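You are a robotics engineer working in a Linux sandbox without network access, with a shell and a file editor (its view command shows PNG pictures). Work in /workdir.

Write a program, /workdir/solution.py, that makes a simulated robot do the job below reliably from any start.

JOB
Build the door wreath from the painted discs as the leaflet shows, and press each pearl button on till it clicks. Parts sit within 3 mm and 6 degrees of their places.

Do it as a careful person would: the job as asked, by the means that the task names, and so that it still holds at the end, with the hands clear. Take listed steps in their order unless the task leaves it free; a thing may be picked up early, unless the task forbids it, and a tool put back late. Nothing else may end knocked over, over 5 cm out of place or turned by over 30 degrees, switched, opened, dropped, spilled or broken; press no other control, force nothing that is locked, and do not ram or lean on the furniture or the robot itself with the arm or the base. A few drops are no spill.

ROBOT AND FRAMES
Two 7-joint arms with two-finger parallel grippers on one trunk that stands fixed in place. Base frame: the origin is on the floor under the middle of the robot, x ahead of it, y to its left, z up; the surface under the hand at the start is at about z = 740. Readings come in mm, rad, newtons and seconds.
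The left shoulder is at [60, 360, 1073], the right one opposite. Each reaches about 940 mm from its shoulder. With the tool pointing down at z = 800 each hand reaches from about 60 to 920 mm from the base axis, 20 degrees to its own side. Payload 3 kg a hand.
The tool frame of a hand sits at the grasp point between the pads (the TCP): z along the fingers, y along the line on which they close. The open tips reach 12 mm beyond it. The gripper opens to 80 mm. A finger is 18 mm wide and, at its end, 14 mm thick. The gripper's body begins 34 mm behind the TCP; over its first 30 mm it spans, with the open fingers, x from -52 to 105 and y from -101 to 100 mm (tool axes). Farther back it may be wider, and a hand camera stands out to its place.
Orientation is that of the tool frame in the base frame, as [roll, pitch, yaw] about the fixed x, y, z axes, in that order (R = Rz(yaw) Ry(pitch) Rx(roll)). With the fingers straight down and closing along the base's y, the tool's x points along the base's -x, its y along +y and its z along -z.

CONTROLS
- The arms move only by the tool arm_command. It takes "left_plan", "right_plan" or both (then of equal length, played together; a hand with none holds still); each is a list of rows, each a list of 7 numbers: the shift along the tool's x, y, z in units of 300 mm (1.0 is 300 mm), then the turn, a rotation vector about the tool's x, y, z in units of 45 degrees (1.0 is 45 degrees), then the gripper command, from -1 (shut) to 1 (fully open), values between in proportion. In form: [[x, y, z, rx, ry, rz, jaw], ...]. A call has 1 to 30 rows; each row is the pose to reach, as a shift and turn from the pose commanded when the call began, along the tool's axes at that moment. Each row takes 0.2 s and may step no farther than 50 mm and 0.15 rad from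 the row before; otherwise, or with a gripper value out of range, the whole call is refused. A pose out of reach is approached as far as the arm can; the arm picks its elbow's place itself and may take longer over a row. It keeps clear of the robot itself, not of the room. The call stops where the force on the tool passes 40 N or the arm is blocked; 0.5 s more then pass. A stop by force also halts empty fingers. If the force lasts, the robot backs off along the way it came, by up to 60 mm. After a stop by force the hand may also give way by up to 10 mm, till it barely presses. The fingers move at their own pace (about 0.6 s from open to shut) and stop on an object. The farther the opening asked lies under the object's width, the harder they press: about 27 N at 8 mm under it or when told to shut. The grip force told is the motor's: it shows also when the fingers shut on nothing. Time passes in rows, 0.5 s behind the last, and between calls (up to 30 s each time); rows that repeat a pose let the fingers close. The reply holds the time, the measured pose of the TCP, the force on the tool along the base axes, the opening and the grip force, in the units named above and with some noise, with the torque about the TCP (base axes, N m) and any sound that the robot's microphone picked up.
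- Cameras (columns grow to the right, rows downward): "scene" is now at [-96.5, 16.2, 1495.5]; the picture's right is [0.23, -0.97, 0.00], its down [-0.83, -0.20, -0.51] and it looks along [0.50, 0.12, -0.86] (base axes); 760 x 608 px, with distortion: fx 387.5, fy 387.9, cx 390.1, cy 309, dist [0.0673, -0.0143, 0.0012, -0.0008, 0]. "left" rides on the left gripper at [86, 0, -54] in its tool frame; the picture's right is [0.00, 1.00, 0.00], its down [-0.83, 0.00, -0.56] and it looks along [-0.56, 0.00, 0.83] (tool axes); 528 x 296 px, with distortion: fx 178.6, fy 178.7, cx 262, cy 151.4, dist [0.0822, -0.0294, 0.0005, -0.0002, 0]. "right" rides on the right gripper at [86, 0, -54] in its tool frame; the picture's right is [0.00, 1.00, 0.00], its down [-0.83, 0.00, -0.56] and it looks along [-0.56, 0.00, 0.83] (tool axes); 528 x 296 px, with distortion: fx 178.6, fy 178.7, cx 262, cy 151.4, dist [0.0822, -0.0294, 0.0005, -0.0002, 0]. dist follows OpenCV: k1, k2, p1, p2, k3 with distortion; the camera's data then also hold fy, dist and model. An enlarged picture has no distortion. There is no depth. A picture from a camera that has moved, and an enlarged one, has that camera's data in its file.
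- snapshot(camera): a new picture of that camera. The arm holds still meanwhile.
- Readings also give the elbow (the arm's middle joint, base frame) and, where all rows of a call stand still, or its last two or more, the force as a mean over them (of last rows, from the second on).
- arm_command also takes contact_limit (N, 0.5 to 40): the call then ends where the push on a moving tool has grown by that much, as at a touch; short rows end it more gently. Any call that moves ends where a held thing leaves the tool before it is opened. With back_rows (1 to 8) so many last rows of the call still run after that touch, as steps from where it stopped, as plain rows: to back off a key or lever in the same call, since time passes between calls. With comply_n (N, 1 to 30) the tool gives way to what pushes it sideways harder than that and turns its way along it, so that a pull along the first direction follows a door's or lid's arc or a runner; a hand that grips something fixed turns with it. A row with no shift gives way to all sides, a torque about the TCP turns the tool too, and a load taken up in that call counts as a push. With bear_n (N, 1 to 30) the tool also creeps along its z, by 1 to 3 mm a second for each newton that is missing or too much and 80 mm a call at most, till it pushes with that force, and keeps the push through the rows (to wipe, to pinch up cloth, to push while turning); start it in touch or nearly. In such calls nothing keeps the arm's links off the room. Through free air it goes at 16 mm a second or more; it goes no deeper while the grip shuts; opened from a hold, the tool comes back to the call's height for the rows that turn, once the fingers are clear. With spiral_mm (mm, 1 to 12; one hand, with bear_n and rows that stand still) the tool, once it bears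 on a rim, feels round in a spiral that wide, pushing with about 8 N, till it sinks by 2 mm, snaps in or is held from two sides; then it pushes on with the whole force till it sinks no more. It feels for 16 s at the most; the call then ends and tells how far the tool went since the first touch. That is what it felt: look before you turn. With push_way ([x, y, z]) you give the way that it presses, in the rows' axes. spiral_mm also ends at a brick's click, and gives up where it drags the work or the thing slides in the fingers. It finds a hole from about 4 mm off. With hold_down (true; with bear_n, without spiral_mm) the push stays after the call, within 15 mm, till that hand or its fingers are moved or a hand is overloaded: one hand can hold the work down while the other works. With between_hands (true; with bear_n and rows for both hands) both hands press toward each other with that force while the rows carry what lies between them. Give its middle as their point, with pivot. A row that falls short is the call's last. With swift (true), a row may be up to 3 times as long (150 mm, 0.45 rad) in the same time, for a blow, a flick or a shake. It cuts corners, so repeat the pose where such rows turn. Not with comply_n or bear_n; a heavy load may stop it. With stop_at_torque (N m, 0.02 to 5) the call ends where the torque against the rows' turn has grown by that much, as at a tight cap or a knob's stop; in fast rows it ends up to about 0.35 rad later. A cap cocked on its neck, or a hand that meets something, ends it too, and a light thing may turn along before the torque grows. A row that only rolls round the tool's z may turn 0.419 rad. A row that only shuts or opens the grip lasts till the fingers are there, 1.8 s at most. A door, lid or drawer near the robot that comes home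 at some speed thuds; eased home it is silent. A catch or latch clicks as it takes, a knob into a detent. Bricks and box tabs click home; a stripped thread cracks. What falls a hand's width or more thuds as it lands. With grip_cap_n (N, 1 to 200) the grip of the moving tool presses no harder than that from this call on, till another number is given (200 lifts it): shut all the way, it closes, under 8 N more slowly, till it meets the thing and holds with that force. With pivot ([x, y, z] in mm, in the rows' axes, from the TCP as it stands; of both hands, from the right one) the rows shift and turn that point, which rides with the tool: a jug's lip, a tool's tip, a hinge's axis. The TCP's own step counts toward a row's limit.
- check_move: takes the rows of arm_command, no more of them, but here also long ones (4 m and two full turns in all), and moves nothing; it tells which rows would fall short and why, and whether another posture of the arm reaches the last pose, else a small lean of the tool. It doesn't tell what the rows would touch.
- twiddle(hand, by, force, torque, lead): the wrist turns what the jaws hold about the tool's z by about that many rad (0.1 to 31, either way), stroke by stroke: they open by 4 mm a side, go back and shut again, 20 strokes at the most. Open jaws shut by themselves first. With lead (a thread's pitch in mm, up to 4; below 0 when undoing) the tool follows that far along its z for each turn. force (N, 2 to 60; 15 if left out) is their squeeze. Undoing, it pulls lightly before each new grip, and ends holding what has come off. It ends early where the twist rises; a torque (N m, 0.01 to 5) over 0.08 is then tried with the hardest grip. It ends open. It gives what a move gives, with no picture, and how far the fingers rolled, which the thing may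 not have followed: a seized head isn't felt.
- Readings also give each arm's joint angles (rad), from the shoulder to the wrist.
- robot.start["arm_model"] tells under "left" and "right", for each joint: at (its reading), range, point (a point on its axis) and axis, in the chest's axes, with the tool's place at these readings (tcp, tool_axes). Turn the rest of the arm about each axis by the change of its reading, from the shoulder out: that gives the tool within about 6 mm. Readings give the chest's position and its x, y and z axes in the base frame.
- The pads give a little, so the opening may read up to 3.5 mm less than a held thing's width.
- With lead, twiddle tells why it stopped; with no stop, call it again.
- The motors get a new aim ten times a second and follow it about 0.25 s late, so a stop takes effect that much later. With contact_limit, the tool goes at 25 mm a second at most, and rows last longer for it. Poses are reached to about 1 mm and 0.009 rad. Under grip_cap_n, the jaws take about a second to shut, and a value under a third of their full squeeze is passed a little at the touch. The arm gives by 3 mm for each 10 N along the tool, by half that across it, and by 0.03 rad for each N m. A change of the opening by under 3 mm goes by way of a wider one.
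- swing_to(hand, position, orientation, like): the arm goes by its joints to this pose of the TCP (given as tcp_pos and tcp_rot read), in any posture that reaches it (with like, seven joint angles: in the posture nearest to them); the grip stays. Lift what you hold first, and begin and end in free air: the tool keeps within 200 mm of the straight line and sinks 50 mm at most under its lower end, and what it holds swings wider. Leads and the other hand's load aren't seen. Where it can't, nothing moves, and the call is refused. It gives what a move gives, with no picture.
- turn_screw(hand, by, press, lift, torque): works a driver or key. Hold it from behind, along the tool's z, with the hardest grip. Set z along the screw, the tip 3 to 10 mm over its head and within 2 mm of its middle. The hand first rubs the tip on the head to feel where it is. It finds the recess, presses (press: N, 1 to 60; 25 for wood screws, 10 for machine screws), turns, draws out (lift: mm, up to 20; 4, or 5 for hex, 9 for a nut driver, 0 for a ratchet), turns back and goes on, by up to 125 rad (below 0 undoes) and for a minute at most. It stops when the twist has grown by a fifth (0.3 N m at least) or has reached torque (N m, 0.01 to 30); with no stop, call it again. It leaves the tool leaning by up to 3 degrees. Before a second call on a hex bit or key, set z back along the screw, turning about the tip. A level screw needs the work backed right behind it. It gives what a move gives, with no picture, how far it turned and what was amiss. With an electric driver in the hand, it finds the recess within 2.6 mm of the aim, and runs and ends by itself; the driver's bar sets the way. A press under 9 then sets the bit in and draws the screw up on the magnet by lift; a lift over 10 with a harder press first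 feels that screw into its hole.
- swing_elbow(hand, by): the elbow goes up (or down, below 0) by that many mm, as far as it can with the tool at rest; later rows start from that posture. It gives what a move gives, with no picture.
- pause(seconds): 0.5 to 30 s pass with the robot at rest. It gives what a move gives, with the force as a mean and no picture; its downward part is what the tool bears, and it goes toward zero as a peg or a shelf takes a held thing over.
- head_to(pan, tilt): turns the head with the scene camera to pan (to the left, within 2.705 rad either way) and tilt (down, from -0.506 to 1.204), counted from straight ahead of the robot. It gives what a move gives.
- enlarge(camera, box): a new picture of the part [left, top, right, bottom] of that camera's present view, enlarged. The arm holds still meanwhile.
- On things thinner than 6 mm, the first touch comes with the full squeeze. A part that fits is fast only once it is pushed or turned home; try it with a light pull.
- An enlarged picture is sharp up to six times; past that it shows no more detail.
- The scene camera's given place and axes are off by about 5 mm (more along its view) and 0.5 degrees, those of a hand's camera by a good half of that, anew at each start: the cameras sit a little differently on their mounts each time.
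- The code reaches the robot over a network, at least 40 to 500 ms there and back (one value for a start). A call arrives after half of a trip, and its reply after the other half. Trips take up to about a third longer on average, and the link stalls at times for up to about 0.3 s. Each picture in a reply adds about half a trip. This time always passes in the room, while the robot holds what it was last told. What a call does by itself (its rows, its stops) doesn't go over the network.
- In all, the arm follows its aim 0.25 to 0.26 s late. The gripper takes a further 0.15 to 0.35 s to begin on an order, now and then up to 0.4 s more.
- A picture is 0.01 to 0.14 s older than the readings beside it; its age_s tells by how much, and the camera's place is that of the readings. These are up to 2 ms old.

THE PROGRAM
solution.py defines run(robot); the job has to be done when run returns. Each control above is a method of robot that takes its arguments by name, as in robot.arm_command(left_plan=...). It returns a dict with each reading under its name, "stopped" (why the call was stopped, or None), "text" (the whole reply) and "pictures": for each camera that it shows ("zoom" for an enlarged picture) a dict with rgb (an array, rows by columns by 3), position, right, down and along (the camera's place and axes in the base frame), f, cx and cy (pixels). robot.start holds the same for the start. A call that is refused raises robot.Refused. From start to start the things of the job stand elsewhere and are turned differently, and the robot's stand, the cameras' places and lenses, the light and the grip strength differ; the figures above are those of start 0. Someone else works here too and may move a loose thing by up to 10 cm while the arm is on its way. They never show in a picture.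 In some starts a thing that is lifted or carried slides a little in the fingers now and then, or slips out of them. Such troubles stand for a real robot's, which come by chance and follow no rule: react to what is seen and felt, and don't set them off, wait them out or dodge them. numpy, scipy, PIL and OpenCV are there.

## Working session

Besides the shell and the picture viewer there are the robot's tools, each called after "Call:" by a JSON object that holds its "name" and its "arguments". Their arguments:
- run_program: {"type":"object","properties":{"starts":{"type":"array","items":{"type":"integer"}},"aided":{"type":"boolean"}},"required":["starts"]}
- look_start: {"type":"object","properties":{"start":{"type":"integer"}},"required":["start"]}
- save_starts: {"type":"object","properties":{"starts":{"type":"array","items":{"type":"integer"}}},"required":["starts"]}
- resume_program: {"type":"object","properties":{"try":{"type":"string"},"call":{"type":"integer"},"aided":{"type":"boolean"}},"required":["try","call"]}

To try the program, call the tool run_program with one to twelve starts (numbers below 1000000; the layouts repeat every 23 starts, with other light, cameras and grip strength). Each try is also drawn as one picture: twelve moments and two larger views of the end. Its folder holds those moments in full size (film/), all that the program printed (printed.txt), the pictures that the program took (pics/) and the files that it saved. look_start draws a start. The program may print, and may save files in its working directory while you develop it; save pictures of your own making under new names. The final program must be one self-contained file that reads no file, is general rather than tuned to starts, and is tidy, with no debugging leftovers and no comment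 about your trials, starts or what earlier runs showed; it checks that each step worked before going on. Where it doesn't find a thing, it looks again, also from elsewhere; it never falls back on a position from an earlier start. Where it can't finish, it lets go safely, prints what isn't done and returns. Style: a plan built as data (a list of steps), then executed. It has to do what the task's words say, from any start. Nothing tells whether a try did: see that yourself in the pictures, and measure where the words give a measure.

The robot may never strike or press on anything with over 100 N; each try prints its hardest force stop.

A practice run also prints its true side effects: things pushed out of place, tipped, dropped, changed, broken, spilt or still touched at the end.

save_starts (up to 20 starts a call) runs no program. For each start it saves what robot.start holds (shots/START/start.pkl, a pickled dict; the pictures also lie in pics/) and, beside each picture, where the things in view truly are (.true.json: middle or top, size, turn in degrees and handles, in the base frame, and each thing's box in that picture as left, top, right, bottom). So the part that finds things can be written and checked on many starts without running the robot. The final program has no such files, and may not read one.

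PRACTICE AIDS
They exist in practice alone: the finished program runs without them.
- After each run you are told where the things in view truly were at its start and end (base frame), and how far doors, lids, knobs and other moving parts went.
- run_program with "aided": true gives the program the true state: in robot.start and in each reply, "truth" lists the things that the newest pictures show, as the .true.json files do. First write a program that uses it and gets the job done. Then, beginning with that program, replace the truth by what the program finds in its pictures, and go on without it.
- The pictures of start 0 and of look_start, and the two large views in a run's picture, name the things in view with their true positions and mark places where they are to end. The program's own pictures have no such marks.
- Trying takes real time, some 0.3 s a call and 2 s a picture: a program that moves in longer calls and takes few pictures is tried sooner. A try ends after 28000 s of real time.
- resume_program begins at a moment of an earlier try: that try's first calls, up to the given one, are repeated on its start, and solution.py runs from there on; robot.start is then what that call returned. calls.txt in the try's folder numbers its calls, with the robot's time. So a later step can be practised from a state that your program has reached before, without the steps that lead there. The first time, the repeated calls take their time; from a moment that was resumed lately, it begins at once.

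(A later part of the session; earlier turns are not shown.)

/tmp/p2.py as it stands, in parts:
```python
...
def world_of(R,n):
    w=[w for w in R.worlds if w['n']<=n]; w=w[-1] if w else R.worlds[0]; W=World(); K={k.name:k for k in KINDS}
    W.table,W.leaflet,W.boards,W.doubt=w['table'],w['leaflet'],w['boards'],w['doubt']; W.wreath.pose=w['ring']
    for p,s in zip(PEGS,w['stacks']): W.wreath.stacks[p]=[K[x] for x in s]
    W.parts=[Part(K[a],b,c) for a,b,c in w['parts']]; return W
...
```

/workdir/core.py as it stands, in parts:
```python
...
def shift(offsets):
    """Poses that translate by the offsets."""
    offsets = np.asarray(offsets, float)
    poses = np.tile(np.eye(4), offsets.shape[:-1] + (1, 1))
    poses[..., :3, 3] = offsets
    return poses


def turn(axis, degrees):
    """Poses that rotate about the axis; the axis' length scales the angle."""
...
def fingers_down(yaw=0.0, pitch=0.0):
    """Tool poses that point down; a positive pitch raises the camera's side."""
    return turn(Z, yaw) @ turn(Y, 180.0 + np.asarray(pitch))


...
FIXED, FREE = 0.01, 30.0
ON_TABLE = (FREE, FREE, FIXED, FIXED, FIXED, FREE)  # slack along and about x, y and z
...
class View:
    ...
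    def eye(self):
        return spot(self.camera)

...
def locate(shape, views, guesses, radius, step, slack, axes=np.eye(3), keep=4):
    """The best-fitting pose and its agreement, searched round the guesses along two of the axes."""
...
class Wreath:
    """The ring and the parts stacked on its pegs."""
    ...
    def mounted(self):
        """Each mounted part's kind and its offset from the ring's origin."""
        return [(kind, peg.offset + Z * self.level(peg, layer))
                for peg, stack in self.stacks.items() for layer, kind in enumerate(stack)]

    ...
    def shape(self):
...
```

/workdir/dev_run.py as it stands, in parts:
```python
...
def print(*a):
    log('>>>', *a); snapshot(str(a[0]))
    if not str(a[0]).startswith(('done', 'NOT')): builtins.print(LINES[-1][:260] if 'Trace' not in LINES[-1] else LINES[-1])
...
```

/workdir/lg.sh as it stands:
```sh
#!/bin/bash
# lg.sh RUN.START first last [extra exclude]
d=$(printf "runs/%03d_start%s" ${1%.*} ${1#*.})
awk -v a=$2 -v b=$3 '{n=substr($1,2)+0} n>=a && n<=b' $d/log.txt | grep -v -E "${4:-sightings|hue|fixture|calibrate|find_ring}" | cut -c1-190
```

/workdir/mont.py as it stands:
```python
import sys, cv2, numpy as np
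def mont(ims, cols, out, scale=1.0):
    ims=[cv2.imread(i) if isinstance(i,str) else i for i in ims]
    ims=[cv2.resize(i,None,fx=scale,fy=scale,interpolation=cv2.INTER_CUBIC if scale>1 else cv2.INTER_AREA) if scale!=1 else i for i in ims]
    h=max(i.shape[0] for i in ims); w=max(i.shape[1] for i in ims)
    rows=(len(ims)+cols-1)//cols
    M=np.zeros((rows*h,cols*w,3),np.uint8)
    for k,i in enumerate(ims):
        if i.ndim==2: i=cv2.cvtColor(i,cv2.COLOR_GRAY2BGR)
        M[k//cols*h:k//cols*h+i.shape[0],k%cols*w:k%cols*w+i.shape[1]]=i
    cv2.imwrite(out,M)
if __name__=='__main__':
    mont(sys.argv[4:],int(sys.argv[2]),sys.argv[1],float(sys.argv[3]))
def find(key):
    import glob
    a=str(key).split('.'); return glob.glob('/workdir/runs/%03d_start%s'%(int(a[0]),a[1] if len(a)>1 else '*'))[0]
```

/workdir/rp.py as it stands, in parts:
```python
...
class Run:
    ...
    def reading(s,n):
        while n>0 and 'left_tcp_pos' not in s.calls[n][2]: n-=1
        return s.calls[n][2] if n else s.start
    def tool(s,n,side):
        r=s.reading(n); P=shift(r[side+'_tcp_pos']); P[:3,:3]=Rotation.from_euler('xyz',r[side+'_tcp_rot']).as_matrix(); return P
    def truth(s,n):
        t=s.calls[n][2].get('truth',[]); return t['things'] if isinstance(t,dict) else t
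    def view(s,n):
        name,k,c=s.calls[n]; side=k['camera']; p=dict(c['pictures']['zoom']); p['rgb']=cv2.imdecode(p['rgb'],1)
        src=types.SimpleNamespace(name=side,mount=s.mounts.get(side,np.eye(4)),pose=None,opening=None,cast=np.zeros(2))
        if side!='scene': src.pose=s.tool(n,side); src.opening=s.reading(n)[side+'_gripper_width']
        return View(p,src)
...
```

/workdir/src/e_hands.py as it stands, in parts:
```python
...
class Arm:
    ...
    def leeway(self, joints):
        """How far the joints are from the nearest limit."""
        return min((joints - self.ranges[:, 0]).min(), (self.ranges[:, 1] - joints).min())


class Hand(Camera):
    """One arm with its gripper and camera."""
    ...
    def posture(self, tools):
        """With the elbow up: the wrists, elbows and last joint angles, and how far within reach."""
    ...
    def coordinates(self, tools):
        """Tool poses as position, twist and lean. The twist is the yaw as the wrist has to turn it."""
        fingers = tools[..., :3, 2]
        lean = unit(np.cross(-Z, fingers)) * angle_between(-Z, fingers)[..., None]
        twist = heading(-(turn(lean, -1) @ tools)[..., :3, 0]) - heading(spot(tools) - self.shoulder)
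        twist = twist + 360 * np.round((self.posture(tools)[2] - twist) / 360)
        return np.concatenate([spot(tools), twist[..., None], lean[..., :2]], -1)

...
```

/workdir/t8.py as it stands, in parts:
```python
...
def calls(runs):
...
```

```bash
cd /workdir && cat /tmp/p2.py; cat /tmp/q.py; ./lg.sh 13.9 770 900 | head -60
```

```text
import sys; sys.path.insert(0,'/workdir')
from rp import *
import types
def world_of(R,n):
    w=[w for w in R.worlds if w['n']<=n]; w=w[-1] if w else R.worlds[0]; W=World(); K={k.name:k for k in KINDS}
    W.table,W.leaflet,W.boards,W.doubt=w['table'],w['leaflet'],w['boards'],w['doubt']; W.wreath.pose=w['ring']
    for p,s in zip(PEGS,w['stacks']): W.wreath.stacks[p]=[K[x] for x in s]
    W.parts=[Part(K[a],b,c) for a,b,c in w['parts']]; return W
if __name__=='__main__':
  for st in range(8):
    R=Run('12.%d'%st)
    for who,nm,ns,point,pose,fit in R.fits:
        if nm!='pearl button' or who not in('measure','sightings') or ns[0]<80: continue
        views=[R.view(n) for n in ns]; S=types.SimpleNamespace(world=world_of(R,ns[0]))
        p=Surveyor.examine(S,PEARL,views,point,14 if who=='measure' else 8)
        hole=max(agreement(PEARL_HOLE,p.pose,[v]) for v in views)
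        if angle_between(p.pose[:3,2],pose[:3,2])>8 or abs(p.fit-fit)>0.03: print(st,who,ns,'was %3.0f %.2f now %3.0f %.2f hole %.2f'%(tilt(pose),fit,tilt(p.pose),p.fit,hole),p.middle)
import sys; sys.path.insert(0,'/workdir'); sys.path.insert(0,'/tmp')
from rp import *
from p2 import world_of
import types,time
for st,n in ((4,109),(7,90),(0,90)):
    R=Run('12.%d'%st); W=world_of(R,n); rob=types.SimpleNamespace(start=R.start); H=[Hand(rob,s,W) for s in ('left','right')]
    P=Planner(W,H)
    for p in W.parts:
        peg={SHORT:RED_PEG,TALL:WHITE_PEG,PEARL:PINK_PEG,BOW:BOW_POST,BUTTERFLY:BUTTERFLY_POST}.get(p.kind,RED_PEG)
        t=time.time(); g=P.choose(p,peg,H); t=time.time()-t
        print(st,p.kind.name,p.middle.round(),round(float(tilt(p.pose))),g and (g.hand.name,round(float(g.cost),1),g.direct,bool(g.cramped),g.slide,g.hand.coordinates(p.pose@inv(g.hold)).round()),'%.1fs'%t, 'slides',len([1 for h in H for x in P.slides(h,p)]) if not p.kind.span else '')
[800 1145s]    survey missing [] (21.9 cpu)
[800 1145s]    choose red disc at [735.9 572.5 747. ] tilt 0: left direct True cost 3.1 width 26.8 play 5.5 tool [735.9 572.5 755.7 -32.4   0.   -0. ] (1.5 cpu)
[802 1187s]    measure red disc left 1 [732.  569.4 747. ] tilt 0 fit 0.87 TRUE red flower disc err [0.  0.4 0. ] tilt 0
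[804 1193s]    measure red disc left 2 [732.  569.4 747. ] tilt 0 fit 0.87 TRUE red flower disc err [0.  0.4 0. ] tilt 0
[804 1193s]    choose red disc at [732.  569.4 747. ] tilt 0: left direct True cost 3.6 width 26.8 play 5.5 tool [731.8 570.3 755.6  87.6  -6.8  -1.8] (1.1 cpu)
[806 1198s]    confirm red disc moved [-0.2  0.   0. ] turn 0.0 fit 0.80
[808 1202s]    touch left 0.0 off [-0.3  0.3  0. ] limit 6 force [0.6, -0.2, -0.8] (0.0 cpu)
[811 1207s]    pick width 24.8 held [0.2 0.  8.8] lean 7 (0.0 cpu)
[813 1214s]    check_peg  moved [0.2 1.1 0. ] turn 0.0 fit 0.80
[814 1214s]    check_grip red disc was [0.2 0.  8.8] moved [ 0.5  0.1 -0.7] turned [-0.  0. -0.] fit 0.75 w 25.0 TRUE moved [ 0.8 -0.4 -0.2] tilt 0 (0)
[814 1214s]    check_grip red disc was [0.2 0.  8.8] moved [ 0.6  0.1 -0.8] turned [-0.  0. -0.] fit 0.75 w 25.0 TRUE moved [ 0.8 -0.4 -0.2] tilt 0 (0)
[814 1214s] slide_on left [383.9 313.6 780.6   8.2  -0.1   7.2]
[817 1222s]    touch left -0.3 off [-0.3  0.1 -0.3] limit 4 force [0.0, 0.0, -0.6] (0.0 cpu)
[818 1224s]    touch left 1.9 off [ 0.1 -0.6  1.9] limit 4 force [-0.6, -0.2, 0.0] (0.0 cpu)
[821 1228s]    track_wreath  moved [ 0.1 -0.8  0. ] turn 0.1 fit 0.52
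[822 1228s]    seat_gap red disc moved [ 0.1 -0.   0.6] turn 0.4 fit 0.75
[822 1228s] >>> done: picture 3, red disc at 150 degrees from the hanger
[822 1228s]    choose pink disc at [456.1 489.9 756.2] tilt 0: left direct True cost 1.6 width 26.8 play 5.5 tool [456.1 489.9 764.9 -18.1   0.   -0. ] (1.3 cpu)
[824 1233s]    measure pink disc left 1 [455.8 490.1 756.2] tilt 0 fit 0.88 TRUE pink flower disc err [-0.2  0.1  0.2] tilt 0
[824 1233s]    choose pink disc at [455.8 490.1 756.2] tilt 0: left direct True cost 1.8 width 26.8 play 5.5 tool [455.8 490.1 764.9 -18.2   0.    0. ] (1.3 cpu)
[826 1237s]    confirm pink disc moved [ 0.2  0.1 -0. ] turn 0.0 fit 0.85
[828 1242s]    touch left -0.7 off [-1.3 -0.7 -0.7] limit 6 force [-0.6, -0.2, 0.2] (0.0 cpu)
[831 1247s]    pick width 25.8 held [-1.2 -0.   7.9] lean 0 (0.0 cpu)
[833 1250s]    check_peg  moved [-0.3 -0.3  0. ] turn 0.0 fit 0.77
[834 1250s]    check_grip pink disc was [-1.2 -0.   7.9] moved [-0.1  0.1 -0.4] turned [-0.1 -0.1 -0. ] fit 0.76 w 25.8 TRUE moved [-0.6 -0.3  0.4] tilt 0 (0)
[834 1250s]    check_grip pink disc was [-1.2 -0.   7.9] moved [-0.1  0.1 -0.4] turned [-0.1 -0.1 -0. ] fit 0.76 w 25.8 TRUE moved [-0.6 -0.3  0.4] tilt 0 (0)
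[834 1250s] slide_on left [550.3 316.8 780.3  18.3   0.2   0.1]
[837 1257s]    touch left 0.8 off [0.4 0.4 0.8] limit 4 force [-0.2, -0.3, 0.4] (0.0 cpu)
[838 1260s]    touch left 1.7 off [-0.5  0.5  1.7] limit 4 force [-0.4, -0.5, 0.9] (0.0 cpu)
[841 1264s]    track_wreath  moved [-0.5  0.4  0. ] turn 0.1 fit 0.49
[842 1264s]    seat_gap pink disc moved [-0.   0.4  0.6] turn 0.2 fit 0.67
[842 1264s] >>> done: picture 3, pink disc at 30 degrees from the hanger
[842 1264s]    choose violet disc at [337.6 710.  753.7] tilt 6: left direct True cost 3.4 width 26.8 play 5.5 tool [337.5 711.1 762.4  44.7  -7.   -0.8] (1.1 cpu)
[844 1270s]    measure violet disc left 1 [338.6 710.5 753.5] tilt 6 fit 0.87 TRUE violet flower disc err [-0.4 -0.5  0.5] tilt 6
[849 1279s]    measure violet disc left 2 [338.7 710.5 753.5] tilt 6 fit 0.86 TRUE violet flower disc err [-0.3 -0.5  0.5] tilt 6
[849 1279s]    choose violet disc at [338.7 710.5 753.5] tilt 6: left direct True cost 2.4 width 26.8 play 5.5 tool [338.7 711.5 762.1  38.7  -7.   -0. ] (1.3 cpu)
[851 1284s]    confirm violet disc moved [0. 0. 0.] turn 0.0 fit 0.82
[853 1288s]    touch left -0.2 off [ 0.5  1.2 -0.2] limit 6 force [-0.1, -0.9, 0.8] (0.0 cpu)
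[856 1293s]    pick width 26.0 held [1.3 0.  8.6] lean 1 (0.0 cpu)
[858 1299s]    check_peg  moved [0.3 0.5 0. ] turn 0.0 fit 0.83
[859 1299s]    check_grip violet disc was [1.3 0.  8.6] moved [ 0.1  0.1 -0.7] turned [-0.1  0.1 -0. ] fit 0.79 w 26.0 TRUE moved [ 0.3  0.3 -0.1] tilt 0 (0)
[859 1299s]    check_grip violet disc was [1.3 0.  8.6] moved [ 0.1  0.1 -0.7] turned [-0.1  0.1 -0. ] fit 0.79 w 26.0 TRUE moved [ 0.3  0.3 -0.1] tilt 0 (0)
[859 1299s] slide_on left [471.6 167.8 780.7  -3.8   0.4   0.8]
[862 1307s]    touch left -0.8 off [-0.4  0.3 -0.8] limit 4 force [0.3, -0.4, -0.7] (0.0 cpu)
[863 1309s]    touch left 1.7 off [1.2 0.2 1.7] limit 4 force [-0.1, 0.1, -0.3] (0.0 cpu)
[866 1313s]    track_wreath  moved [0.2 0.2 0. ] turn 0.1 fit 0.41
[867 1313s]    seat_gap violet disc moved [1.  0.2 0.5] turn 0.2 fit 0.74
[867 1313s] >>> done: picture 3, violet disc at -90 degrees from the hanger
[867 1313s]    choose tall spacer at [592.   79.5 754. ] tilt 0: left direct True cost 4.1 width 21.8 play 5.5 tool [592.   79.5 766.   20.3   0.   -0. ] (4.0 cpu)
[869 1321s]    measure tall spacer left 1 [591.1  79.8 754. ] tilt 0 fit 0.66 TRUE tall spacer err [ 0.1 -0.2  0. ] tilt 0
[869 1321s]    choose tall spacer at [591.1  79.8 754. ] tilt 0: left direct True cost 4.0 width 21.8 play 5.5 tool [591.1  79.8 766.   -9.7   0.   -0. ] (2.4 cpu)
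[871 1326s]    confirm tall spacer moved [0.6 0.  0. ] turn 0.0 fit 0.57
[873 1332s]    touch left 0.1 off [-0.5 -0.8  0.1] limit 6 force [-0.6, -0.9, -0.7] (0.0 cpu)
[876 1337s]    pick width 21.0 held [-1.  -0.  12.1] lean 0 (0.0 cpu)
[878 1340s]    check_peg  moved [ 1.  -0.3  0. ] turn 0.0 fit 0.81
[879 1340s]    check_grip tall spacer was [-1.  -0.  12.1] moved [ 0.2  0.1 -0.8] turned [ 0.1 -0.2  0. ] fit 0.68 w 21.0 TRUE moved [ 0.8 -0.3 -0.5] tilt 0 (0)
[879 1340s]    check_grip tall spacer was [-1.  -0.  12.1] moved [ 1.3  0.2 -1.3] turned [-0.1  0.2  0. ] fit 0.79 w 21.0 TRUE moved [ 0.8 -0.3 -0.5] tilt 0 (0)
[879 1340s] slide_on left [385.4 215.  778.5  24.1  -0.   -0. ]
[882 1346s]    touch left 0.9 off [-0.2  0.5  0.9] limit 4 force [-0.2, 0.2, 0.3] (0.0 cpu)
[883 1351s]    touch left 2.0 off [-0.5  0.7  2. ] limit 4 force [0.5, -1.2, -0.3] (0.0 cpu)
```

```bash
cd /workdir && cat > /tmp/r1.py <<'E'
import sys; sys.path.insert(0,'/workdir'); sys.path.insert(0,'/tmp')
from rp import *
from p2 import world_of
import types
R=Run('13.9'); W=world_of(R,346); rob=types.SimpleNamespace(start=R.start); H=[Hand(rob,s,W) for s in ('left','right')]
h=H[0]; print(h.arm.ranges.T, h.shoulder)
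for n in (273,275,277,347,350,815,818,880,883):
    r=R.reading(n); T=R.tool(n,'left'); print(n,np.array(r['left_joint angles']),h.coordinates(T),h.posture(T)[3], h.arm.leeway(np.array(r['left_joint angles'])))
for z in (0,20,40,60,80,120):
    T=shift((383.5,313,780+z))@fingers_down(np.arange(0,360,30)); print(z,h.posture(T)[3])
for z in (0,40,80):
    T=shift((383.5,313,780+z))@fingers_down(np.arange(0,360,30)); print('right',z,H[1].posture(T)[3])
E
python3 /tmp/r1.py
```

```text
[[-2.86 -1.73 -2.86  0.1  -2.86 -0.58 -3.65]
 [ 2.86  1.73  2.86  3.04  2.86  3.12  2.08]] [  60.2  360.2 1072.9]
273 [-0.05  0.02  0.17  2.91  0.07  0.23  0.83] [393.   321.   821.6   51.21  -0.99   0.88] 0.22630519421751624 0.12787000000000015
275 [-0.04  0.07  0.17  2.93  0.02  0.16  0.64] [382.5  313.2  804.9   38.18  -0.84   1.04] 0.1384906062582786 0.10986999999999991
277 [ 0.01  0.24  0.08  2.89 -0.14  0.03  0.75] [382.5  314.   768.4   37.93  -0.73   1.1 ] 0.17849088137118807 0.14686999999999983
347 [ 0.65 -0.07 -0.31  2.93 -0.07  0.28 -1.31] [370.4  242.   839.1  -77.32   0.05   0.32] 0.10828664761676379 0.10487000000000002
350 [ 0.65 -0.06 -0.31  2.93 -0.07  0.28 -1.31] [370.4  242.1  837.8  -77.34   0.05   0.32] 0.11006847873842342 0.10487000000000002
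815 [ 0.3  -0.06 -0.16  2.87  0.02  0.46  0.13] [383.4  312.1  840.6    8.79  -0.06   7.22] 0.4275773944631898 0.16386999999999974
818 [ 0.34  0.18 -0.15  2.84  0.21  0.26 -0.02] [384.   313.   781.5    8.09  -0.07   7.28] 0.6041837067804787 0.2008700000000001
880 [-0.03 -0.06  0.47  2.86  0.07  0.34  0.37] [386.5  215.6  849.4   23.88   0.09   0.23] 0.5046213377889671 0.17786999999999997
883 [ 0.1   0.24  0.2   2.81 -0.44  0.1   0.74] [384.9  215.7  779.5   24.02  -0.32  -0.  ] 0.3278586894869262 0.2268699999999999
0 [ 0.22  0.22  0.22  0.22 -1.17 -0.33  0.22  0.22  0.22  0.22  0.22  0.22]
20 [ 0.13  0.13  0.13  0.13 -1.17 -0.33  0.13  0.13  0.13  0.13  0.13  0.13]
40 [ 0.05  0.05  0.05  0.05 -1.17 -0.33  0.05  0.05  0.05  0.05  0.05  0.05]
60 [ 0.    0.    0.    0.   -1.17 -0.33  0.    0.    0.    0.    0.    0.  ]
80 [-0.02 -0.02 -0.02 -0.02 -1.17 -0.33 -0.02 -0.02 -0.02 -0.02 -0.02 -0.02]
120 [ 0.02  0.02  0.02  0.02 -1.17 -0.33  0.02  0.02  0.02  0.02  0.02  0.02]
right 0 [ 1.1   1.1   1.1   1.1   1.1   1.1   1.1   1.1   0.97 -0.53 -0.97  0.53]
right 40 [ 1.2   1.2   1.2   1.2   1.2   1.2   1.2   1.2   0.97 -0.53 -0.97  0.53]
right 80 [ 1.24  1.24  1.24  1.24  1.24  1.24  1.24  1.24  0.97 -0.53 -0.97  0.53]
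```

```bash
cd /workdir && ls runs; for d in runs/01[0-3]_*; do echo "$d: $(grep -c 'STOPPED.*held thing' $d/log.txt) drops, thud $(grep -c 'HEARD.*thud' $d/log.txt), picks $(grep -c ' pick width' $d/log.txt); $(tail -1 $d/printed.txt | cut -c1-100)"; done
```

```text
002_start0
003_start0
004_start0
005_start0
006_start0
007_start0
008_start0
009_start0
010_start0
011_start0
011_start1
011_start2
012_start0
012_start1
012_start2
012_start3
012_start4
012_start5
012_start6
012_start7
013_start10
013_start11
013_start23
013_start28
013_start4
013_start7
013_start8
013_start9
runs/010_start0: 0 drops, thud 0, picks 2; END calls 508 pics 391 robot 246s real 611s cpu 120s done 2
runs/011_start0: 0 drops, thud 0, picks 19; END calls 730 pics 258 robot 962s real 873s cpu 118s done 12
runs/011_start1: 0 drops, thud 0, picks 19; END calls 775 pics 250 robot 1029s real 974s cpu 123s done 14
runs/011_start2: 0 drops, thud 0, picks 0; END calls 247 pics 118 robot 284s real 234s cpu 27s done 0
runs/012_start0: 0 drops, thud 0, picks 23; END calls 790 pics 324 robot 1208s real 1283s cpu 186s done 20
runs/012_start1: 1 drops, thud 0, picks 24; END calls 690 pics 229 robot 1140s real 1129s cpu 140s done 20
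runs/012_start2: 0 drops, thud 0, picks 26; END calls 732 pics 257 robot 1119s real 1189s cpu 171s done 20
runs/012_start3: 0 drops, thud 0, picks 22; END calls 591 pics 198 robot 897s real 987s cpu 111s done 20
runs/012_start4: 0 drops, thud 0, picks 0; END calls 185 pics 132 robot 258s real 323s cpu 57s done 0
runs/012_start5: 0 drops, thud 0, picks 24; END calls 725 pics 269 robot 1072s real 1161s cpu 155s done 20
runs/012_start6: 0 drops, thud 0, picks 20; END calls 659 pics 254 robot 1041s real 1122s cpu 164s done 20
runs/012_start7: 0 drops, thud 0, picks 22; END calls 718 pics 268 robot 1173s real 1209s cpu 172s done 17
runs/013_start10: 0 drops, thud 1, picks 3; END calls 1015 pics 691 robot 1296s real 1355s cpu 347s done 2
runs/013_start11: 0 drops, thud 0, picks 21; END calls 539 pics 187 robot 874s real 817s cpu 99s done 20
runs/013_start23: 0 drops, thud 0, picks 0; END calls 93 pics 61 robot 64s real 114s cpu 16s done 0
runs/013_start28: 0 drops, thud 0, picks 24; END calls 620 pics 220 robot 1147s real 991s cpu 129s done 20
runs/013_start4: 1 drops, thud 0, picks 5; END calls 1505 pics 1126 robot 2710s real 2449s cpu 665s done 2
runs/013_start7: 0 drops, thud 2, picks 21; END calls 1545 pics 968 robot 2292s real 2334s cpu 647s done 17
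runs/013_start8: 0 drops, thud 0, picks 21; END calls 626 pics 239 robot 1124s real 1027s cpu 142s done 20
runs/013_start9: 4 drops, thud 4, picks 33; END calls 1219 pics 625 robot 2062s real 2015s cpu 370s done 20
```

```bash
cd /workdir && for d in runs/01[0-3]_*; do grep -H -B3 -A1 'STOPPED.*held thing' $d/log.txt | grep -E 'STOPPED|pick width|slide_on|put_down|check_peg' | cut -c1-150 | sed 's/runs.//; s/log.txt//'; done
```

```text
012_start1/-[306 483s]    pick width 20.2 held [-4.  -0.   9.8] lean 62 (0.1 cpu)
012_start1/-[306 483s] put_down left
012_start1/:[307 488s] STOPPED stopped in row 20 (left hand): the held thing left the tool; the commanded pose is now the measured one
013_start4/-[202 337s]    pick width 20.9 held [-0.4 -0.   8. ] lean 0 (0.0 cpu)
013_start4/:[203 342s] STOPPED stopped in row 16 (left hand): the held thing left the tool; the commanded pose is now the measured one
013_start9/-[211 309s]    check_peg  moved [0.7 1.2 0. ] turn 0.0 fit 0.78
013_start9/:[213 312s] STOPPED stopped in row 6 (left hand): the held thing left the tool; the commanded pose is now the measured one
013_start9/-[620 930s]    pick width 24.4 held [0.5 0.  9. ] lean 0 (0.0 cpu)
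013_start9/:[621 934s] STOPPED stopped in row 12 (left hand): the held thing left the tool; the commanded pose is now the measured one
013_start9/-[689 1021s] put_down left
013_start9/:[690 1027s] STOPPED stopped in row 26 (left hand): the held thing left the tool; the commanded pose is now the measured one
013_start9/-[762 1127s] put_down left
013_start9/:[763 1134s] STOPPED stopped in row 28 (left hand): the held thing left the tool; the commanded pose is now the measured one
```

```bash
cd /workdir && cat > /tmp/r2.py <<'E'
import sys; sys.path.insert(0,'/workdir'); sys.path.insert(0,'/tmp')
from rp import *
for k,ns in (('13.9',(213,621,690,763)),('13.4',(203,)),('12.1',(307,))):
    R=Run(k)
    for n in ns:
        for m in (n-1,n):
            name,kw,c=R.calls[m]; r=R.reading(m)
            print(k,m,name,len(kw.get('left_plan',[])),r['clock'],r['left_tcp_pos'],np.degrees(r['left_tcp_rot']).round(),r['left_gripper_width'],r['left_gripper_force'],r['left_wrist_force'])
        rows=np.array(R.calls[n][1]['left_plan']); print('   steps mm',(norm(np.diff(rows[:,:3],axis=0),axis=1)*300).round(),'deg',(norm(np.diff(rows[:,3:6],axis=0),axis=1)*45).round())
        print('   ',R.calls[n][2]['stopped'][:60])
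        for m in range(n,n+45):
            T=[t for t in R.truth(m) if ('red' in t['name'] if n>600 else 'short' in t['name'] or n==307)]
            if T and n!=307: print('   truth',m,[(t['centre'],t['tilt']) for t in T]); break
E
python3 /tmp/r2.py
```

```text
13.9 212 enlarge 0 308.7 [391.9, 316.9, 822.5] [ 180.    0. -147.] 21.0 21.2 [-0.4, 0.6, -0.5]
13.9 213 arm_command 6 312.4 [393.2, 318.8, 820.7] [ 180.   -1. -147.] 0.0 15.9 [0.0, -0.3, 0.2]
   steps mm [ 2. 14.  0.  0.  0.] deg [1. 0. 0. 0. 0.]
    stopped in row 6 (left hand): the held thing left the tool; 
   truth 213 [([436.0, 406.0, 746.0], 0), ([631.0, 500.0, 751.0], 34), ([364.0, 586.0, 755.0], 0)]
13.9 620 arm_command 6 930.3 [728.9, 554.1, 800.0] [ 180.    0. -135.] 24.4 21.1 [0.1, 0.3, 0.4]
13.9 621 arm_command 27 933.7 [614.1, 492.7, 972.2] [-180.    0. -123.] 0.1 16.7 [-0.3, -1.2, 2.1]
   steps mm [28. 28. 28. 28. 28. 28. 28. 28. 28. 28. 28. 28. 28. 28. 28. 28. 28. 28. 26. 26. 26. 26. 26.  0.  0.  0.] deg [0. 0. 0. 0. 0. 3. 3. 3. 3. 2. 2. 2. 2. 2. 2. 2. 2. 1. 0. 0. 0. 0. 0. 0. 0. 0.]
    stopped in row 12 (left hand): the held thing left the tool;
   truth 621 [([723.0, 557.0, 747.0], 0)]
13.9 689 arm_command 1 1020.7 [400.9, 381.5, 840.1] [-180.    0. -105.] 24.6 21.0 [-0.4, -0.1, -0.3]
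13.9 690 arm_command 28 1026.8 [724.5, 552.8, 805.1] [ 180.   -0. -135.] 0.0 16.4 [-0.5, -0.1, -1.6]
   steps mm [26. 26. 26. 26. 28. 28. 28. 28. 28. 28. 28. 28. 28. 28. 28. 28. 28. 27. 27. 27. 27. 27. 27. 27.  0.  0.  0.] deg [0. 0. 0. 0. 1. 2. 2. 2. 2. 2. 2. 2. 3. 3. 3. 3. 3. 0. 0. 0. 0. 0. 0. 0. 0. 0. 0.]
    stopped in row 26 (left hand): the held thing left the tool;
   truth 690 [([726.0, 551.0, 747.0], 0)]
13.9 762 arm_command 1 1127.3 [385.3, 240.7, 838.8] [-180.    0.   92.] 25.5 20.8 [-0.9, 0.2, -0.6]
13.9 763 arm_command 30 1133.9 [726.2, 554.6, 835.6] [180.   0.  60.] 0.2 16.7 [0.1, 1.6, -1.9]
   steps mm [26. 26. 26. 26. 29. 29. 29. 29. 29. 29. 29. 29. 29. 29. 29. 29. 29. 29. 29. 29. 27. 27. 27. 27. 27. 27.  0.  0.  0.] deg [0. 0. 0. 0. 0. 1. 1. 1. 1. 2. 2. 2. 2. 2. 3. 3. 3. 3. 3. 3. 0. 0. 0. 0. 0. 0. 0. 0. 0.]
    stopped in row 28 (left hand): the held thing left the tool;
   truth 763 [([732.0, 569.0, 747.0], 0)]
13.4 202 arm_command 6 337.4 [434.3, 559.3, 806.9] [180.  -0.  98.] 20.9 25.1 [0.5, -0.1, 0.2]
13.4 203 arm_command 16 341.7 [637.9, 334.7, 822.4] [-180.   -0.  118.] 0.0 19.6 [-0.5, 0.3, 0.0]
   steps mm [28. 28. 28. 28. 28. 28. 28. 28. 28. 28. 28. 13.  0.  0.  0.] deg [1. 1. 1. 2. 2. 2. 2. 2. 2. 3. 3. 0. 0. 0. 0.]
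    stopped in row 16 (left hand): the held thing left the tool;
   truth 203 [([608.0, 779.0, 746.0], 0), ([612.0, 365.0, 760.0], 0), ([462.0, 343.0, 760.0], 0)]
12.1 306 arm_command 5 483.4 [352.4, -81.8, 801.1] [180.  28. 180.] 20.2 25.8 [-0.3, -0.2, 1.3]
12.1 307 arm_command 29 488.2 [438.1, -171.1, 835.3] [138. -26.  76.] 0.1 19.1 [0.6, -1.1, 0.2]
   steps mm [17.  8.  8.  8.  8.  8.  8.  8.  8.  8.  8.  8.  8.  8.  8.  8.  8.  8.  8.  8.  8.  8.  8.  8. 19. 19.  0.  0.] deg [0. 7. 7. 7. 7. 7. 7. 7. 7. 7. 7. 7. 7. 7. 7. 7. 7. 7. 8. 8. 8. 8. 8. 8. 0. 0. 0. 0.]
    stopped in row 20 (left hand): the held thing left the tool;
```

```bash
cd /workdir && ./lg.sh 13.23 0 40 nothing | head -30; python3 ov.py 13.23 find_ring 0 22 2 1.0; cat ov.py
```

```text
[0 0s] survey 
[5 6s]    find_ring  [437.7 190.8 740. ] yaw -0.2 fit 0.55
[8 8s]    find_ring  [439.7 191.5 740. ] yaw -0.1 fit 0.52
[11 11s]    find_ring  [437.9 189.6 740. ] yaw -0.1 fit 0.54
[13 14s] >>> picture 2, short spacer at 150 degrees from the hanger: the ring is not to be seen
[13 14s] survey 
[18 18s]    find_ring  [438.  190.6 740. ] yaw -0.3 fit 0.54
[21 21s]    find_ring  [439.9 191.6 740. ] yaw -0.1 fit 0.52
[24 24s]    find_ring  [437.9 189.8 740. ] yaw -0.1 fit 0.53
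[26 27s] >>> picture 2, short spacer at 150 degrees from the hanger: the ring is not to be seen
[26 27s] survey 
[31 31s]    find_ring  [437.8 191.  740. ] yaw -0.1 fit 0.55
[34 33s]    find_ring  [439.9 191.6 740. ] yaw -0.1 fit 0.52
[37 36s]    find_ring  [438.1 189.8 740. ] yaw -0.1 fit 0.54
[39 39s] >>> picture 2, short spacer at 150 degrees from the hanger: the ring is not to be seen
[39 39s] survey 
5
# ov.py RUN pattern [first last] [cols scale] : montage of overlays
import sys, pickle, re, glob, cv2
from mont import mont, find
run=sys.argv[1]; run=find(run)
O=pickle.load(open(run+'/over.pkl','rb')); a=[float(x) for x in sys.argv[3:]]+[0,1e9,4,.8][len(sys.argv)-3:]
ims=[cv2.imdecode(i,1) for n,t,i in O if re.search(sys.argv[2],t) and a[0]<=n<=a[1]]
ims=[cv2.resize(i,None,fx=296/i.shape[0],fy=296/i.shape[0],interpolation=cv2.INTER_AREA) if i.shape[0]>296 and a[3]<=1 else i for i in ims]
print(len(ims)); mont(ims[:36],int(a[2]),'v/a.png',a[3])
```

View /workdir/v/a.png

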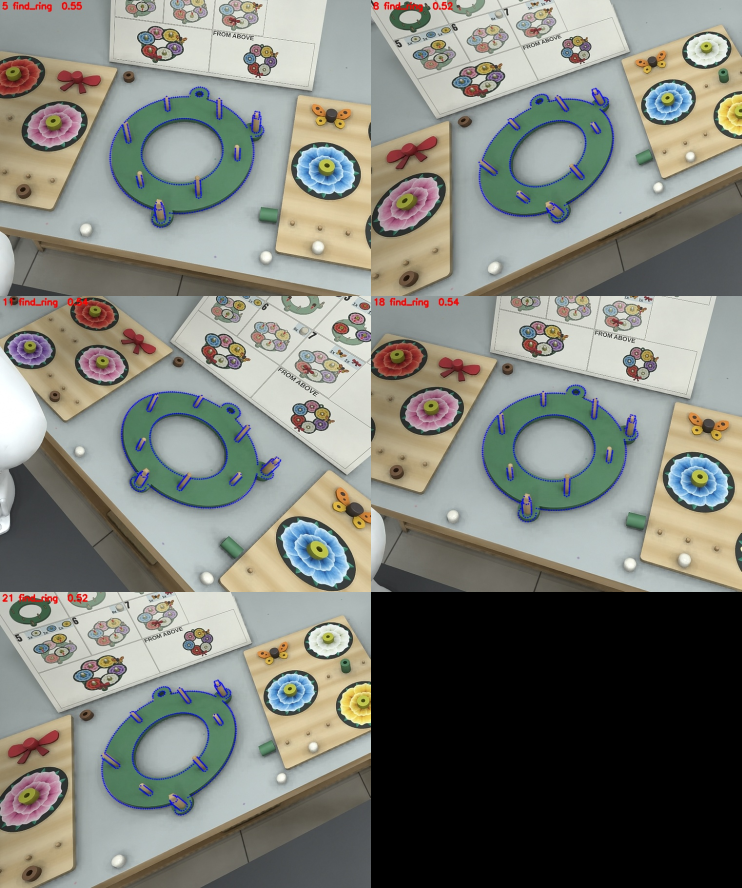

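```bash
cd /workdir && for d in runs/01[23]_*; do echo "$d $(grep find_ring $d/log.txt | sed 's/.*fit //' | head -30 | tr '\n' ' ')"; done; cat > /tmp/r3.py <<'E'
import sys; sys.path.insert(0,'/workdir'); sys.path.insert(0,'/tmp')
from rp import *
from p2 import world_of
for k in ('13.23','13.9','13.7','12.7','12.0','13.8'):
    R=Run(k); F=[f for f in R.fits if f[0]=='find_ring']
    for who,nm,ns,g,pose,fit in F[:1]+F[-1:]:
        first=ns[0]==F[0][2][0] or k=='13.23'
        v=R.view(ns[0]); wr=Wreath(None) if first else world_of(R,ns[0]).wreath
        if first: v.source.mount=np.eye(4)
        S=wr.shape(); out=[]
        for slack in (ON_TABLE,(FREE,FREE,5,.3,.3,FREE)):
            p,f=locate(S,[v],[pose],8,4,slack); out.append('%.2f z %.1f'%(f,p[2,3]))
        wrong=[locate(S,[v],[pose@turn(Z,a)],8,4,(FREE,FREE,5,.3,.3,FREE))[1] for a in (60,120,180,240,300)]
        off=locate(S,[v],[shift((0,90,0))@pose],8,4,(FREE,FREE,5,.3,.3,FREE))[1]
        print(k,ns,len(wr.mounted()),'%.2f'%fit,out,'turned',np.round(wrong,2),'off %.2f'%off)
E
python3 /tmp/r3.py
```

```text
runs/012_start0 0.80 0.80 0.78 0.76 0.76 0.76 0.76 0.76 
runs/012_start1 0.78 0.78 0.80 0.75 0.77 
runs/012_start2 0.72 0.72 0.79 0.79 0.74 
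runs/012_start3 0.70 0.67 0.79 
runs/012_start4 0.78 0.79 0.77 0.77 0.74 0.75 0.75 0.74 0.75 
runs/012_start5 0.79 0.78 0.78 0.79 0.77 0.74 
runs/012_start6 0.70 0.71 0.79 0.74 0.76 0.75 0.75 
runs/012_start7 0.76 0.75 0.75 0.71 0.71 0.72 
runs/013_start10 0.72 0.71 0.77 0.77 0.77 0.77 0.77 0.77 0.77 0.77 0.77 0.77 0.77 0.77 0.76 
runs/013_start11 0.78 0.78 0.77 
runs/013_start23 0.55 0.52 0.54 0.54 0.52 0.53 0.55 0.52 0.54 0.55 0.52 0.54 0.55 0.54 0.54 0.54 0.54 0.54 0.54 0.54 0.54 0.54 0.54 0.54 0.54 0.54 0.54 0.54 0.54 0.54 
runs/013_start28 0.67 0.66 0.79 0.72 
runs/013_start4 0.78 0.79 0.80 0.79 0.78 0.78 0.78 0.78 0.78 0.78 0.78 0.78 0.78 0.78 0.78 0.78 0.78 0.78 0.78 
runs/013_start7 0.76 0.75 0.81 0.79 0.80 0.78 0.77 0.77 0.77 0.77 0.77 0.77 0.77 0.77 0.77 0.77 0.77 0.77 0.77 0.77 
runs/013_start8 0.79 0.77 0.79 0.78 0.77 
runs/013_start9 0.78 0.77 0.76 0.75 0.75 0.74 0.74 0.75 0.74 0.74 0.74 0.75 
13.23 [5] 0 0.55 ['0.55 z 740.0', '0.81 z 728.4'] turned [0.64 0.7  0.56 0.7  0.66] off 0.16
13.23 [93] 0 0.54 ['0.54 z 740.0', '0.81 z 727.9'] turned [0.64 0.71 0.56 0.7  0.66] off 0.16
13.9 [5] 0 0.78 ['0.78 z 740.0', '0.79 z 743.2'] turned [0.62 0.69 0.54 0.7  0.64] off 0.17
13.9 [770] 3 0.75 ['0.75 z 740.0', '0.78 z 739.9'] turned [0.53 0.7  0.56 0.7  0.54] off 0.18
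13.7 [5] 0 0.76 ['0.76 z 740.0', '0.81 z 742.0'] turned [0.63 0.7  0.66 0.71 0.65] off 0.16
13.7 [1484] 17 0.77 ['0.78 z 740.0', '0.79 z 739.3'] turned [0.34 0.73 0.49 0.74 0.48] off 0.25
12.7 [5] 0 0.76 ['0.76 z 740.0', '0.81 z 741.9'] turned [0.63 0.71 0.66 0.71 0.65] off 0.17
12.7 [576] 17 0.72 ['0.72 z 740.0', '0.79 z 734.5'] turned [0.31 0.73 0.47 0.74 0.33] off 0.26
12.0 [5] 0 0.80 ['0.80 z 740.0', '0.80 z 740.0'] turned [0.63 0.69 0.66 0.7  0.65] off 0.16
12.0 [591] 13 0.76 ['0.76 z 740.0', '0.79 z 737.3'] turned [0.41 0.74 0.36 0.74 0.31] off 0.23
13.8 [5] 0 0.79 ['0.79 z 740.0', '0.80 z 737.7'] turned [0.62 0.7  0.65 0.7  0.64] off 0.19
13.8 [412] 12 0.77 ['0.77 z 740.0', '0.78 z 738.6'] turned [0.37 0.74 0.33 0.75 0.33] off 0.26
```

```bash
cd /workdir && cat runs/013_start8/printed.txt | cut -c1-150; grep -n "something keeps" runs/013_start8/log.txt | head -1; ./lg.sh 13.8 330 520 "sightings|hue|fixture|calibrate|find_ring|check_grip|track_w|check_peg" | head -50
```

```text
[379 682s] >>> picture 6, pearl button at 150 degrees from the hanger: something keeps the fingers from the pearl button
[409 728s] >>> picture 6, pearl button at 150 degrees from the hanger: something keeps the fingers from the pearl button
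END calls 626 pics 239 robot 1124s real 1027s cpu 142s done 20
290:[379 682s] >>> picture 6, pearl button at 150 degrees from the hanger: something keeps the fingers from the pearl button
[330 583s]    confirm blue disc moved [-0.1 -0.2  0. ] turn 0.0 fit 0.87
[332 588s]    touch left -0.8 off [ 0.   0.4 -0.8] limit 6 force [0.8, 0.1, 0.2] (0.0 cpu)
[335 593s]    pick width 26.2 held [0.3 0.  7.7] lean 0 (0.0 cpu)
[338 597s] slide_on right [515.2 280.8 796.2  87.2   0.2   0.1]
[341 604s]    touch left 0.9 off [-0.2 -0.6  0.9] limit 4 force [0.0, 0.3, -0.8] (0.0 cpu)
[342 606s]    touch left 1.7 off [-0.9 -1.1  1.7] limit 4 force [0.2, 0.8, 1.3] (0.0 cpu)
[346 610s]    seat_gap blue disc moved [ 0.1 -0.3  0.2] turn 0.2 fit 0.76
[346 610s] >>> done: picture 5, blue disc at 90 degrees from the hanger
[346 610s]    choose yellow disc at [ 382.4 -262.9  754. ] tilt 8: left direct True cost 7.3 width 26.8 play 5.5 tool [ 382.3 -264.6  766.6 -120.2    8.    -0.4] (1.3 cpu)
[351 629s]    measure yellow disc left 1 [ 382.3 -262.8  755.3] tilt 8 fit 0.83 TRUE yellow flower disc err [0.3 0.2 0.3] tilt 8
[353 634s]    measure yellow disc left 2 [ 382.1 -262.6  755. ] tilt 8 fit 0.81 TRUE yellow flower disc err [ 0.1  0.4 -0. ] tilt 8
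[353 634s]    choose yellow disc at [ 382.1 -262.6  755. ] tilt 8: left direct True cost 5.5 width 26.8 play 5.5 tool [ 382.3 -264.   765.6 -110.8    7.8    0.9] (1.2 cpu)
[355 639s]    confirm yellow disc moved [-0.2 -0.1  0. ] turn 0.0 fit 0.70
[357 643s]    touch left -0.7 off [-0.4 -0.7 -0.8] limit 6 force [0.5, 0.9, -0.3] (0.0 cpu)
[360 648s]    pick width 26.0 held [0.5 0.  9.9] lean 1 (0.0 cpu)
[363 652s] slide_on left [ 601.4  134.4  798.  -104.6   -0.7    0.7]
[366 659s]    touch left 3.3 off [ 0.4 -1.   3.3] limit 4 force [0.0, -0.4, 0.0] (0.0 cpu)
[367 660s]    touch left -0.5 off [ 0.  -0.2 -0.6] limit 6 force [0.0, -0.2, 0.1] (0.0 cpu)
[368 663s]    touch left 1.7 off [-0.3  1.1  1.7] limit 4 force [0.7, -0.1, 0.0] (0.0 cpu)
[372 666s]    seat_gap yellow disc moved [0.4 0.5 0.1] turn 0.2 fit 0.71
[372 666s] >>> done: picture 5, yellow disc at -30 degrees from the hanger
[372 666s]    choose pearl button at [620.  350.3 748. ] tilt 0: left direct True cost 6.2 width 18.0 play 5.5 tool [ 617.6  347.1  754.  -126.2   -0.    -0. ] (0.7 cpu)
[374 671s]    measure pearl button left 1 [619.  349.4 748. ] tilt 0 fit 0.82 true?
[374 671s]    choose pearl button at [619.  349.4 748. ] tilt 0: left direct True cost 5.4 width 18.0 play 5.5 tool [ 616.6  346.3  754.  -126.1   -0.    -0. ] (0.7 cpu)
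[376 675s]    confirm pearl button moved [ 0.1  0.1 -0. ] turn 0.0 fit 0.83
[378 680s]    touch left 2.3 off [ 0.8 -1.3  2.3] limit 6 force [-0.1, -0.6, -0.6] (0.0 cpu)
[379 682s] >>> picture 6, pearl button at 150 degrees from the hanger: something keeps the fingers from the pearl button
[379 682s] survey 
[402 710s]    survey missing [] (12.9 cpu)
[402 710s]    choose pearl button at [620.  350.3 748. ] tilt 0: left direct False cost -2.5 width 18.0 play 4 tool [620.  350.3 762.5  16.    0.   -0. ] SLIDE [ 24.7 -24.7   0. ] (1.4 cpu)
[404 716s]    measure pearl button left 1 [619.6 349.8 748. ] tilt 0 fit 0.86 true?
[404 716s]    choose pearl button at [619.6 349.8 748. ] tilt 0: left direct False cost -2.7 width 18.0 play 4 tool [619.6 349.8 762.5  16.    0.   -0. ] SLIDE [ 24.7 -24.7   0. ] (1.2 cpu)
[406 722s]    confirm pearl button moved [ 0.2  0.8 -0. ] turn 0.0 fit 0.85
[408 726s]    touch left 2.1 off [-0.4  0.1  2.1] limit 6 force [0.6, 0.0, -0.1] (0.0 cpu)
[409 728s] >>> picture 6, pearl button at 150 degrees from the hanger: something keeps the fingers from the pearl button
[409 728s] survey 
[432 757s]    survey missing [] (15.3 cpu)
[432 757s]    choose pearl button at [620.1 350.3 748. ] tilt 0: left direct False cost 1.4 width 18.0 play 4 tool [623.9 348.1 763.4 -28.8  -3.5  -6.1] SLIDE [ 24.7 -24.7   0. ] (1.9 cpu)
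[434 764s]    measure pearl button left 1 [619.8 349.8 748. ] tilt 0 fit 0.86 true?
[434 764s]    choose pearl button at [619.8 349.8 748. ] tilt 0: left direct False cost 0.8 width 18.0 play 4 tool [623.6 347.6 763.4 -28.7  -3.5  -6.1] SLIDE [ 24.7 -24.7   0. ] (1.8 cpu)
[436 768s]    confirm pearl button moved [-0.   0.1  0. ] turn 0.0 fit 0.86
[438 773s]    touch left 1.9 off [ 1.6 -1.7  1.8] limit 6 force [0.3, 0.8, 0.4] (0.0 cpu)
[440 777s]    touch left -1.5 off [ 0.5 -1.7  0.4] limit 8 force [0.5, 0.1, 0.1] (0.0 cpu)
[442 781s]    choose pearl button at [645.6 324.1 748. ] tilt 0: left direct True cost 3.6 width 18.0 play 5.5 tool [649.6 324.1 754.    3.5  -0.    0. ] (1.2 cpu)
[444 784s]    measure pearl button left 1 [644.  324.3 748. ] tilt 0 fit 0.87 true?
[444 784s]    choose pearl button at [644.  324.3 748. ] tilt 0: left direct True cost 5.8 width 18.0 play 5.5 tool [644.  324.3 754.    3.5  -0.   -0. ] (1.7 cpu)
[446 790s]    confirm pearl button moved [ 0.3  0.2 -0. ] turn 0.0 fit 0.86
[448 794s]    touch left -0.0 off [0.5 1.1 0. ] limit 6 force [0.4, 1.4, 0.6] (0.0 cpu)
[451 799s]    pick width 16.7 held [ 0.5 -0.   6.2] lean 0 (0.0 cpu)
[454 803s] slide_on left [430.2 230.7 793.6 -38.4   0.    0.1]
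```

```bash
cd /workdir && cat runs/013_start7/printed.txt | cut -c1-150 | head -8; n=$(grep "does not go on" runs/013_start7/log.txt | head -1 | sed 's/^\[\([0-9]*\).*/\1/'); ./lg.sh 13.7 $((n-40)) $((n+2)) | cut -c1-160 | head -50
```

```text
[206 309s] >>> picture 3, violet disc at -90 degrees from the hanger: the violet disc is not where it was seen
[304 430s] >>> picture 4, tall spacer at -150 degrees from the hanger: the tall spacer does not go on
[562 889s] >>> picture 6, pearl button at -90 degrees from the hanger: the pearl button is not where it was seen
[791 1278s] >>> picture 6, pearl button at -30 degrees from the hanger: the pearl button is not where it was seen
[854 1355s] >>> picture 6, pearl button at -30 degrees from the hanger: no pearl button is to be seen
[913 1436s] >>> picture 6, pearl button at -30 degrees from the hanger: the pearl button is not where it was seen
[980 1520s] >>> picture 6, pearl button at -30 degrees from the hanger: no pearl button is to be seen
[1011 1566s] >>> picture 6, pearl button at -30 degrees from the hanger: the pearl button is not where it was seen
[265 379s]    check_peg  moved [0.3 0.1 0. ] turn 0.0 fit 0.79
[266 379s]    check_grip violet disc was [-0.2 -0.   8.9] moved [ 0.1 -0.2 -0.2] turned [-0.1  0.2 -0. ] fit 0.76 w 25.6 TRUE moved [-0.2 -0.5  0.4] tilt 0 (0)
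[266 379s]    check_grip violet disc was [-0.2 -0.   8.9] moved [ 0.1 -0.2 -0.2] turned [-0.1  0.2 -0. ] fit 0.76 w 25.6 TRUE moved [-0.2 -0.5  0.4] tilt 0 (0)
[266 379s] slide_on left [439.6 169.  781.4  87.1   0.1  -0.1]
[269 386s]    touch left 0.4 off [-0.2  0.2  0.4] limit 4 force [-0.1, 0.0, -0.7] (0.0 cpu)
[270 388s]    touch left 1.6 off [-0.6 -0.1  1.6] limit 4 force [-0.2, 0.5, 0.9] (0.0 cpu)
[273 391s]    track_wreath  moved [-0.5 -0.1  0. ] turn 0.2 fit 0.46
[274 391s]    seat_gap violet disc moved [0.2 0.2 0.7] turn 0.2 fit 0.76
[274 391s] >>> done: picture 3, violet disc at -90 degrees from the hanger
[274 391s]    choose tall spacer at [312.2  -2.3 763.2] tilt 0: left direct True cost 2.2 width 21.8 play 5.5 tool [312.2  -2.3 775.2  55.2   0.   -0. ] (4.6 cp
[279 404s]    measure tall spacer left 1 [313.   -2.1 763.2] tilt 0 fit 0.79 TRUE tall spacer err [-0.  -0.1  0.2] tilt 0
[279 404s]    choose tall spacer at [313.   -2.1 763.2] tilt 0: left direct True cost 1.8 width 21.8 play 5.5 tool [313.   -2.1 775.2  55.1  -0.    0. ] (2.1 cp
[281 409s]    confirm tall spacer moved [0.1 0.1 0. ] turn 0.0 fit 0.66
[283 414s]    touch left -0.4 off [ 0.7 -1.  -0.4] limit 6 force [-0.2, 1.2, 0.4] (0.0 cpu)
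[286 419s]    pick width 19.8 held [ 0.7 -0.  11.7] lean 0 (0.0 cpu)
[288 422s]    check_peg  moved [ 0.8  0.  -0. ] turn 0.0 fit 0.86
[289 422s]    check_grip tall spacer was [ 0.7 -0.  11.7] moved [ 0.3 -0.1 -0.9] turned [-0.   0.3  0. ] fit 0.74 w 19.8 TRUE moved [ 0.3 -0.2 -0.6] tilt 0 (0)
[289 422s]    check_grip tall spacer was [ 0.7 -0.  11.7] moved [ 0.9 -0.1 -1.3] turned [-0.1 -0.1 -0. ] fit 0.77 w 19.8 TRUE moved [ 0.3 -0.2 -0.6] tilt 0 (0)
[291 423s]    check_peg  moved [-0.1 -0.  -0. ] turn 0.0 fit 0.86
[292 423s]    check_grip tall spacer was [ 1.  -0.1 10.8] moved [ 0.2 -0.  -0.1] turned [-0.1  0.   0. ] fit 0.76 w 19.8 TRUE moved [-0.1  0.4  0.1] tilt 0 (0)
[292 423s]    check_grip tall spacer was [ 1.  -0.1 10.8] moved [ 0.5 -0.  -0.3] turned [-0.1 -0.7  0. ] fit 0.77 w 19.8 TRUE moved [-0.1  0.4  0.1] tilt 0 (0)
[294 425s]    check_peg  moved [ 0.1 -0.  -0. ] turn 0.0 fit 0.86
[295 425s]    check_grip tall spacer was [ 1.2 -0.1 10.6] moved [ 0.1 -0.  -0.1] turned [-0.  0.  0.] fit 0.76 w 19.8 TRUE moved [-0.3  0.5  0.2] tilt 0 (0)
[295 425s]    check_grip tall spacer was [ 1.2 -0.1 10.6] moved [ 0.6 -0.  -0.4] turned [-0.  -1.1  0. ] fit 0.77 w 19.8 TRUE moved [-0.3  0.5  0.2] tilt 0 (1)
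[297 427s]    check_peg  moved [-0.1 -0.   0. ] turn 0.0 fit 0.86
[298 427s]    check_grip tall spacer was [ 1.3 -0.1 10.5] moved [ 0.1 -0.  -0. ] turned [ 0. -0.  0.] fit 0.80 w 19.8 TRUE moved [-1.1  0.4  0.7] tilt 1 (0)
[298 427s]    check_grip tall spacer was [ 1.3 -0.1 10.5] moved [ 0.1 -0.  -0.1] turned [-0.  -0.2 -0. ] fit 0.81 w 19.8 TRUE moved [-1.1  0.4  0.7] tilt 1 (0)
[300 429s]    check_peg  moved [0.1 0.  0. ] turn 0.0 fit 0.86
[301 429s]    check_grip tall spacer was [ 1.4 -0.1 10.5] moved [ 0. -0. -0.] turned [ 0. -0.  0.] fit 0.80 w 19.8 TRUE moved [-1.1  0.4  0.7] tilt 1 (0)
[301 429s]    check_grip tall spacer was [ 1.4 -0.1 10.5] moved [ 0.1 -0.  -0. ] turned [-0.  -0.2 -0. ] fit 0.80 w 19.8 TRUE moved [-1.1  0.4  0.7] tilt 1 (0)
[303 430s]    check_peg  moved [-0.  0.  0.] turn 0.0 fit 0.87
[304 430s]    check_grip tall spacer was [ 1.4 -0.1 10.5] moved [ 0.  0. -0.] turned [ 0. -0.  0.] fit 0.80 w 19.8 TRUE moved [-1.1  0.4  0.7] tilt 1 (0)
[304 430s]    check_grip tall spacer was [ 1.4 -0.1 10.5] moved [ 0.1 -0.  -0. ] turned [-0.  -0.2 -0. ] fit 0.81 w 19.8 TRUE moved [-1.1  0.4  0.7] tilt 1 (0)
[304 430s] >>> picture 4, tall spacer at -150 degrees from the hanger: the tall spacer does not go on
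[305 432s] put_down left
```

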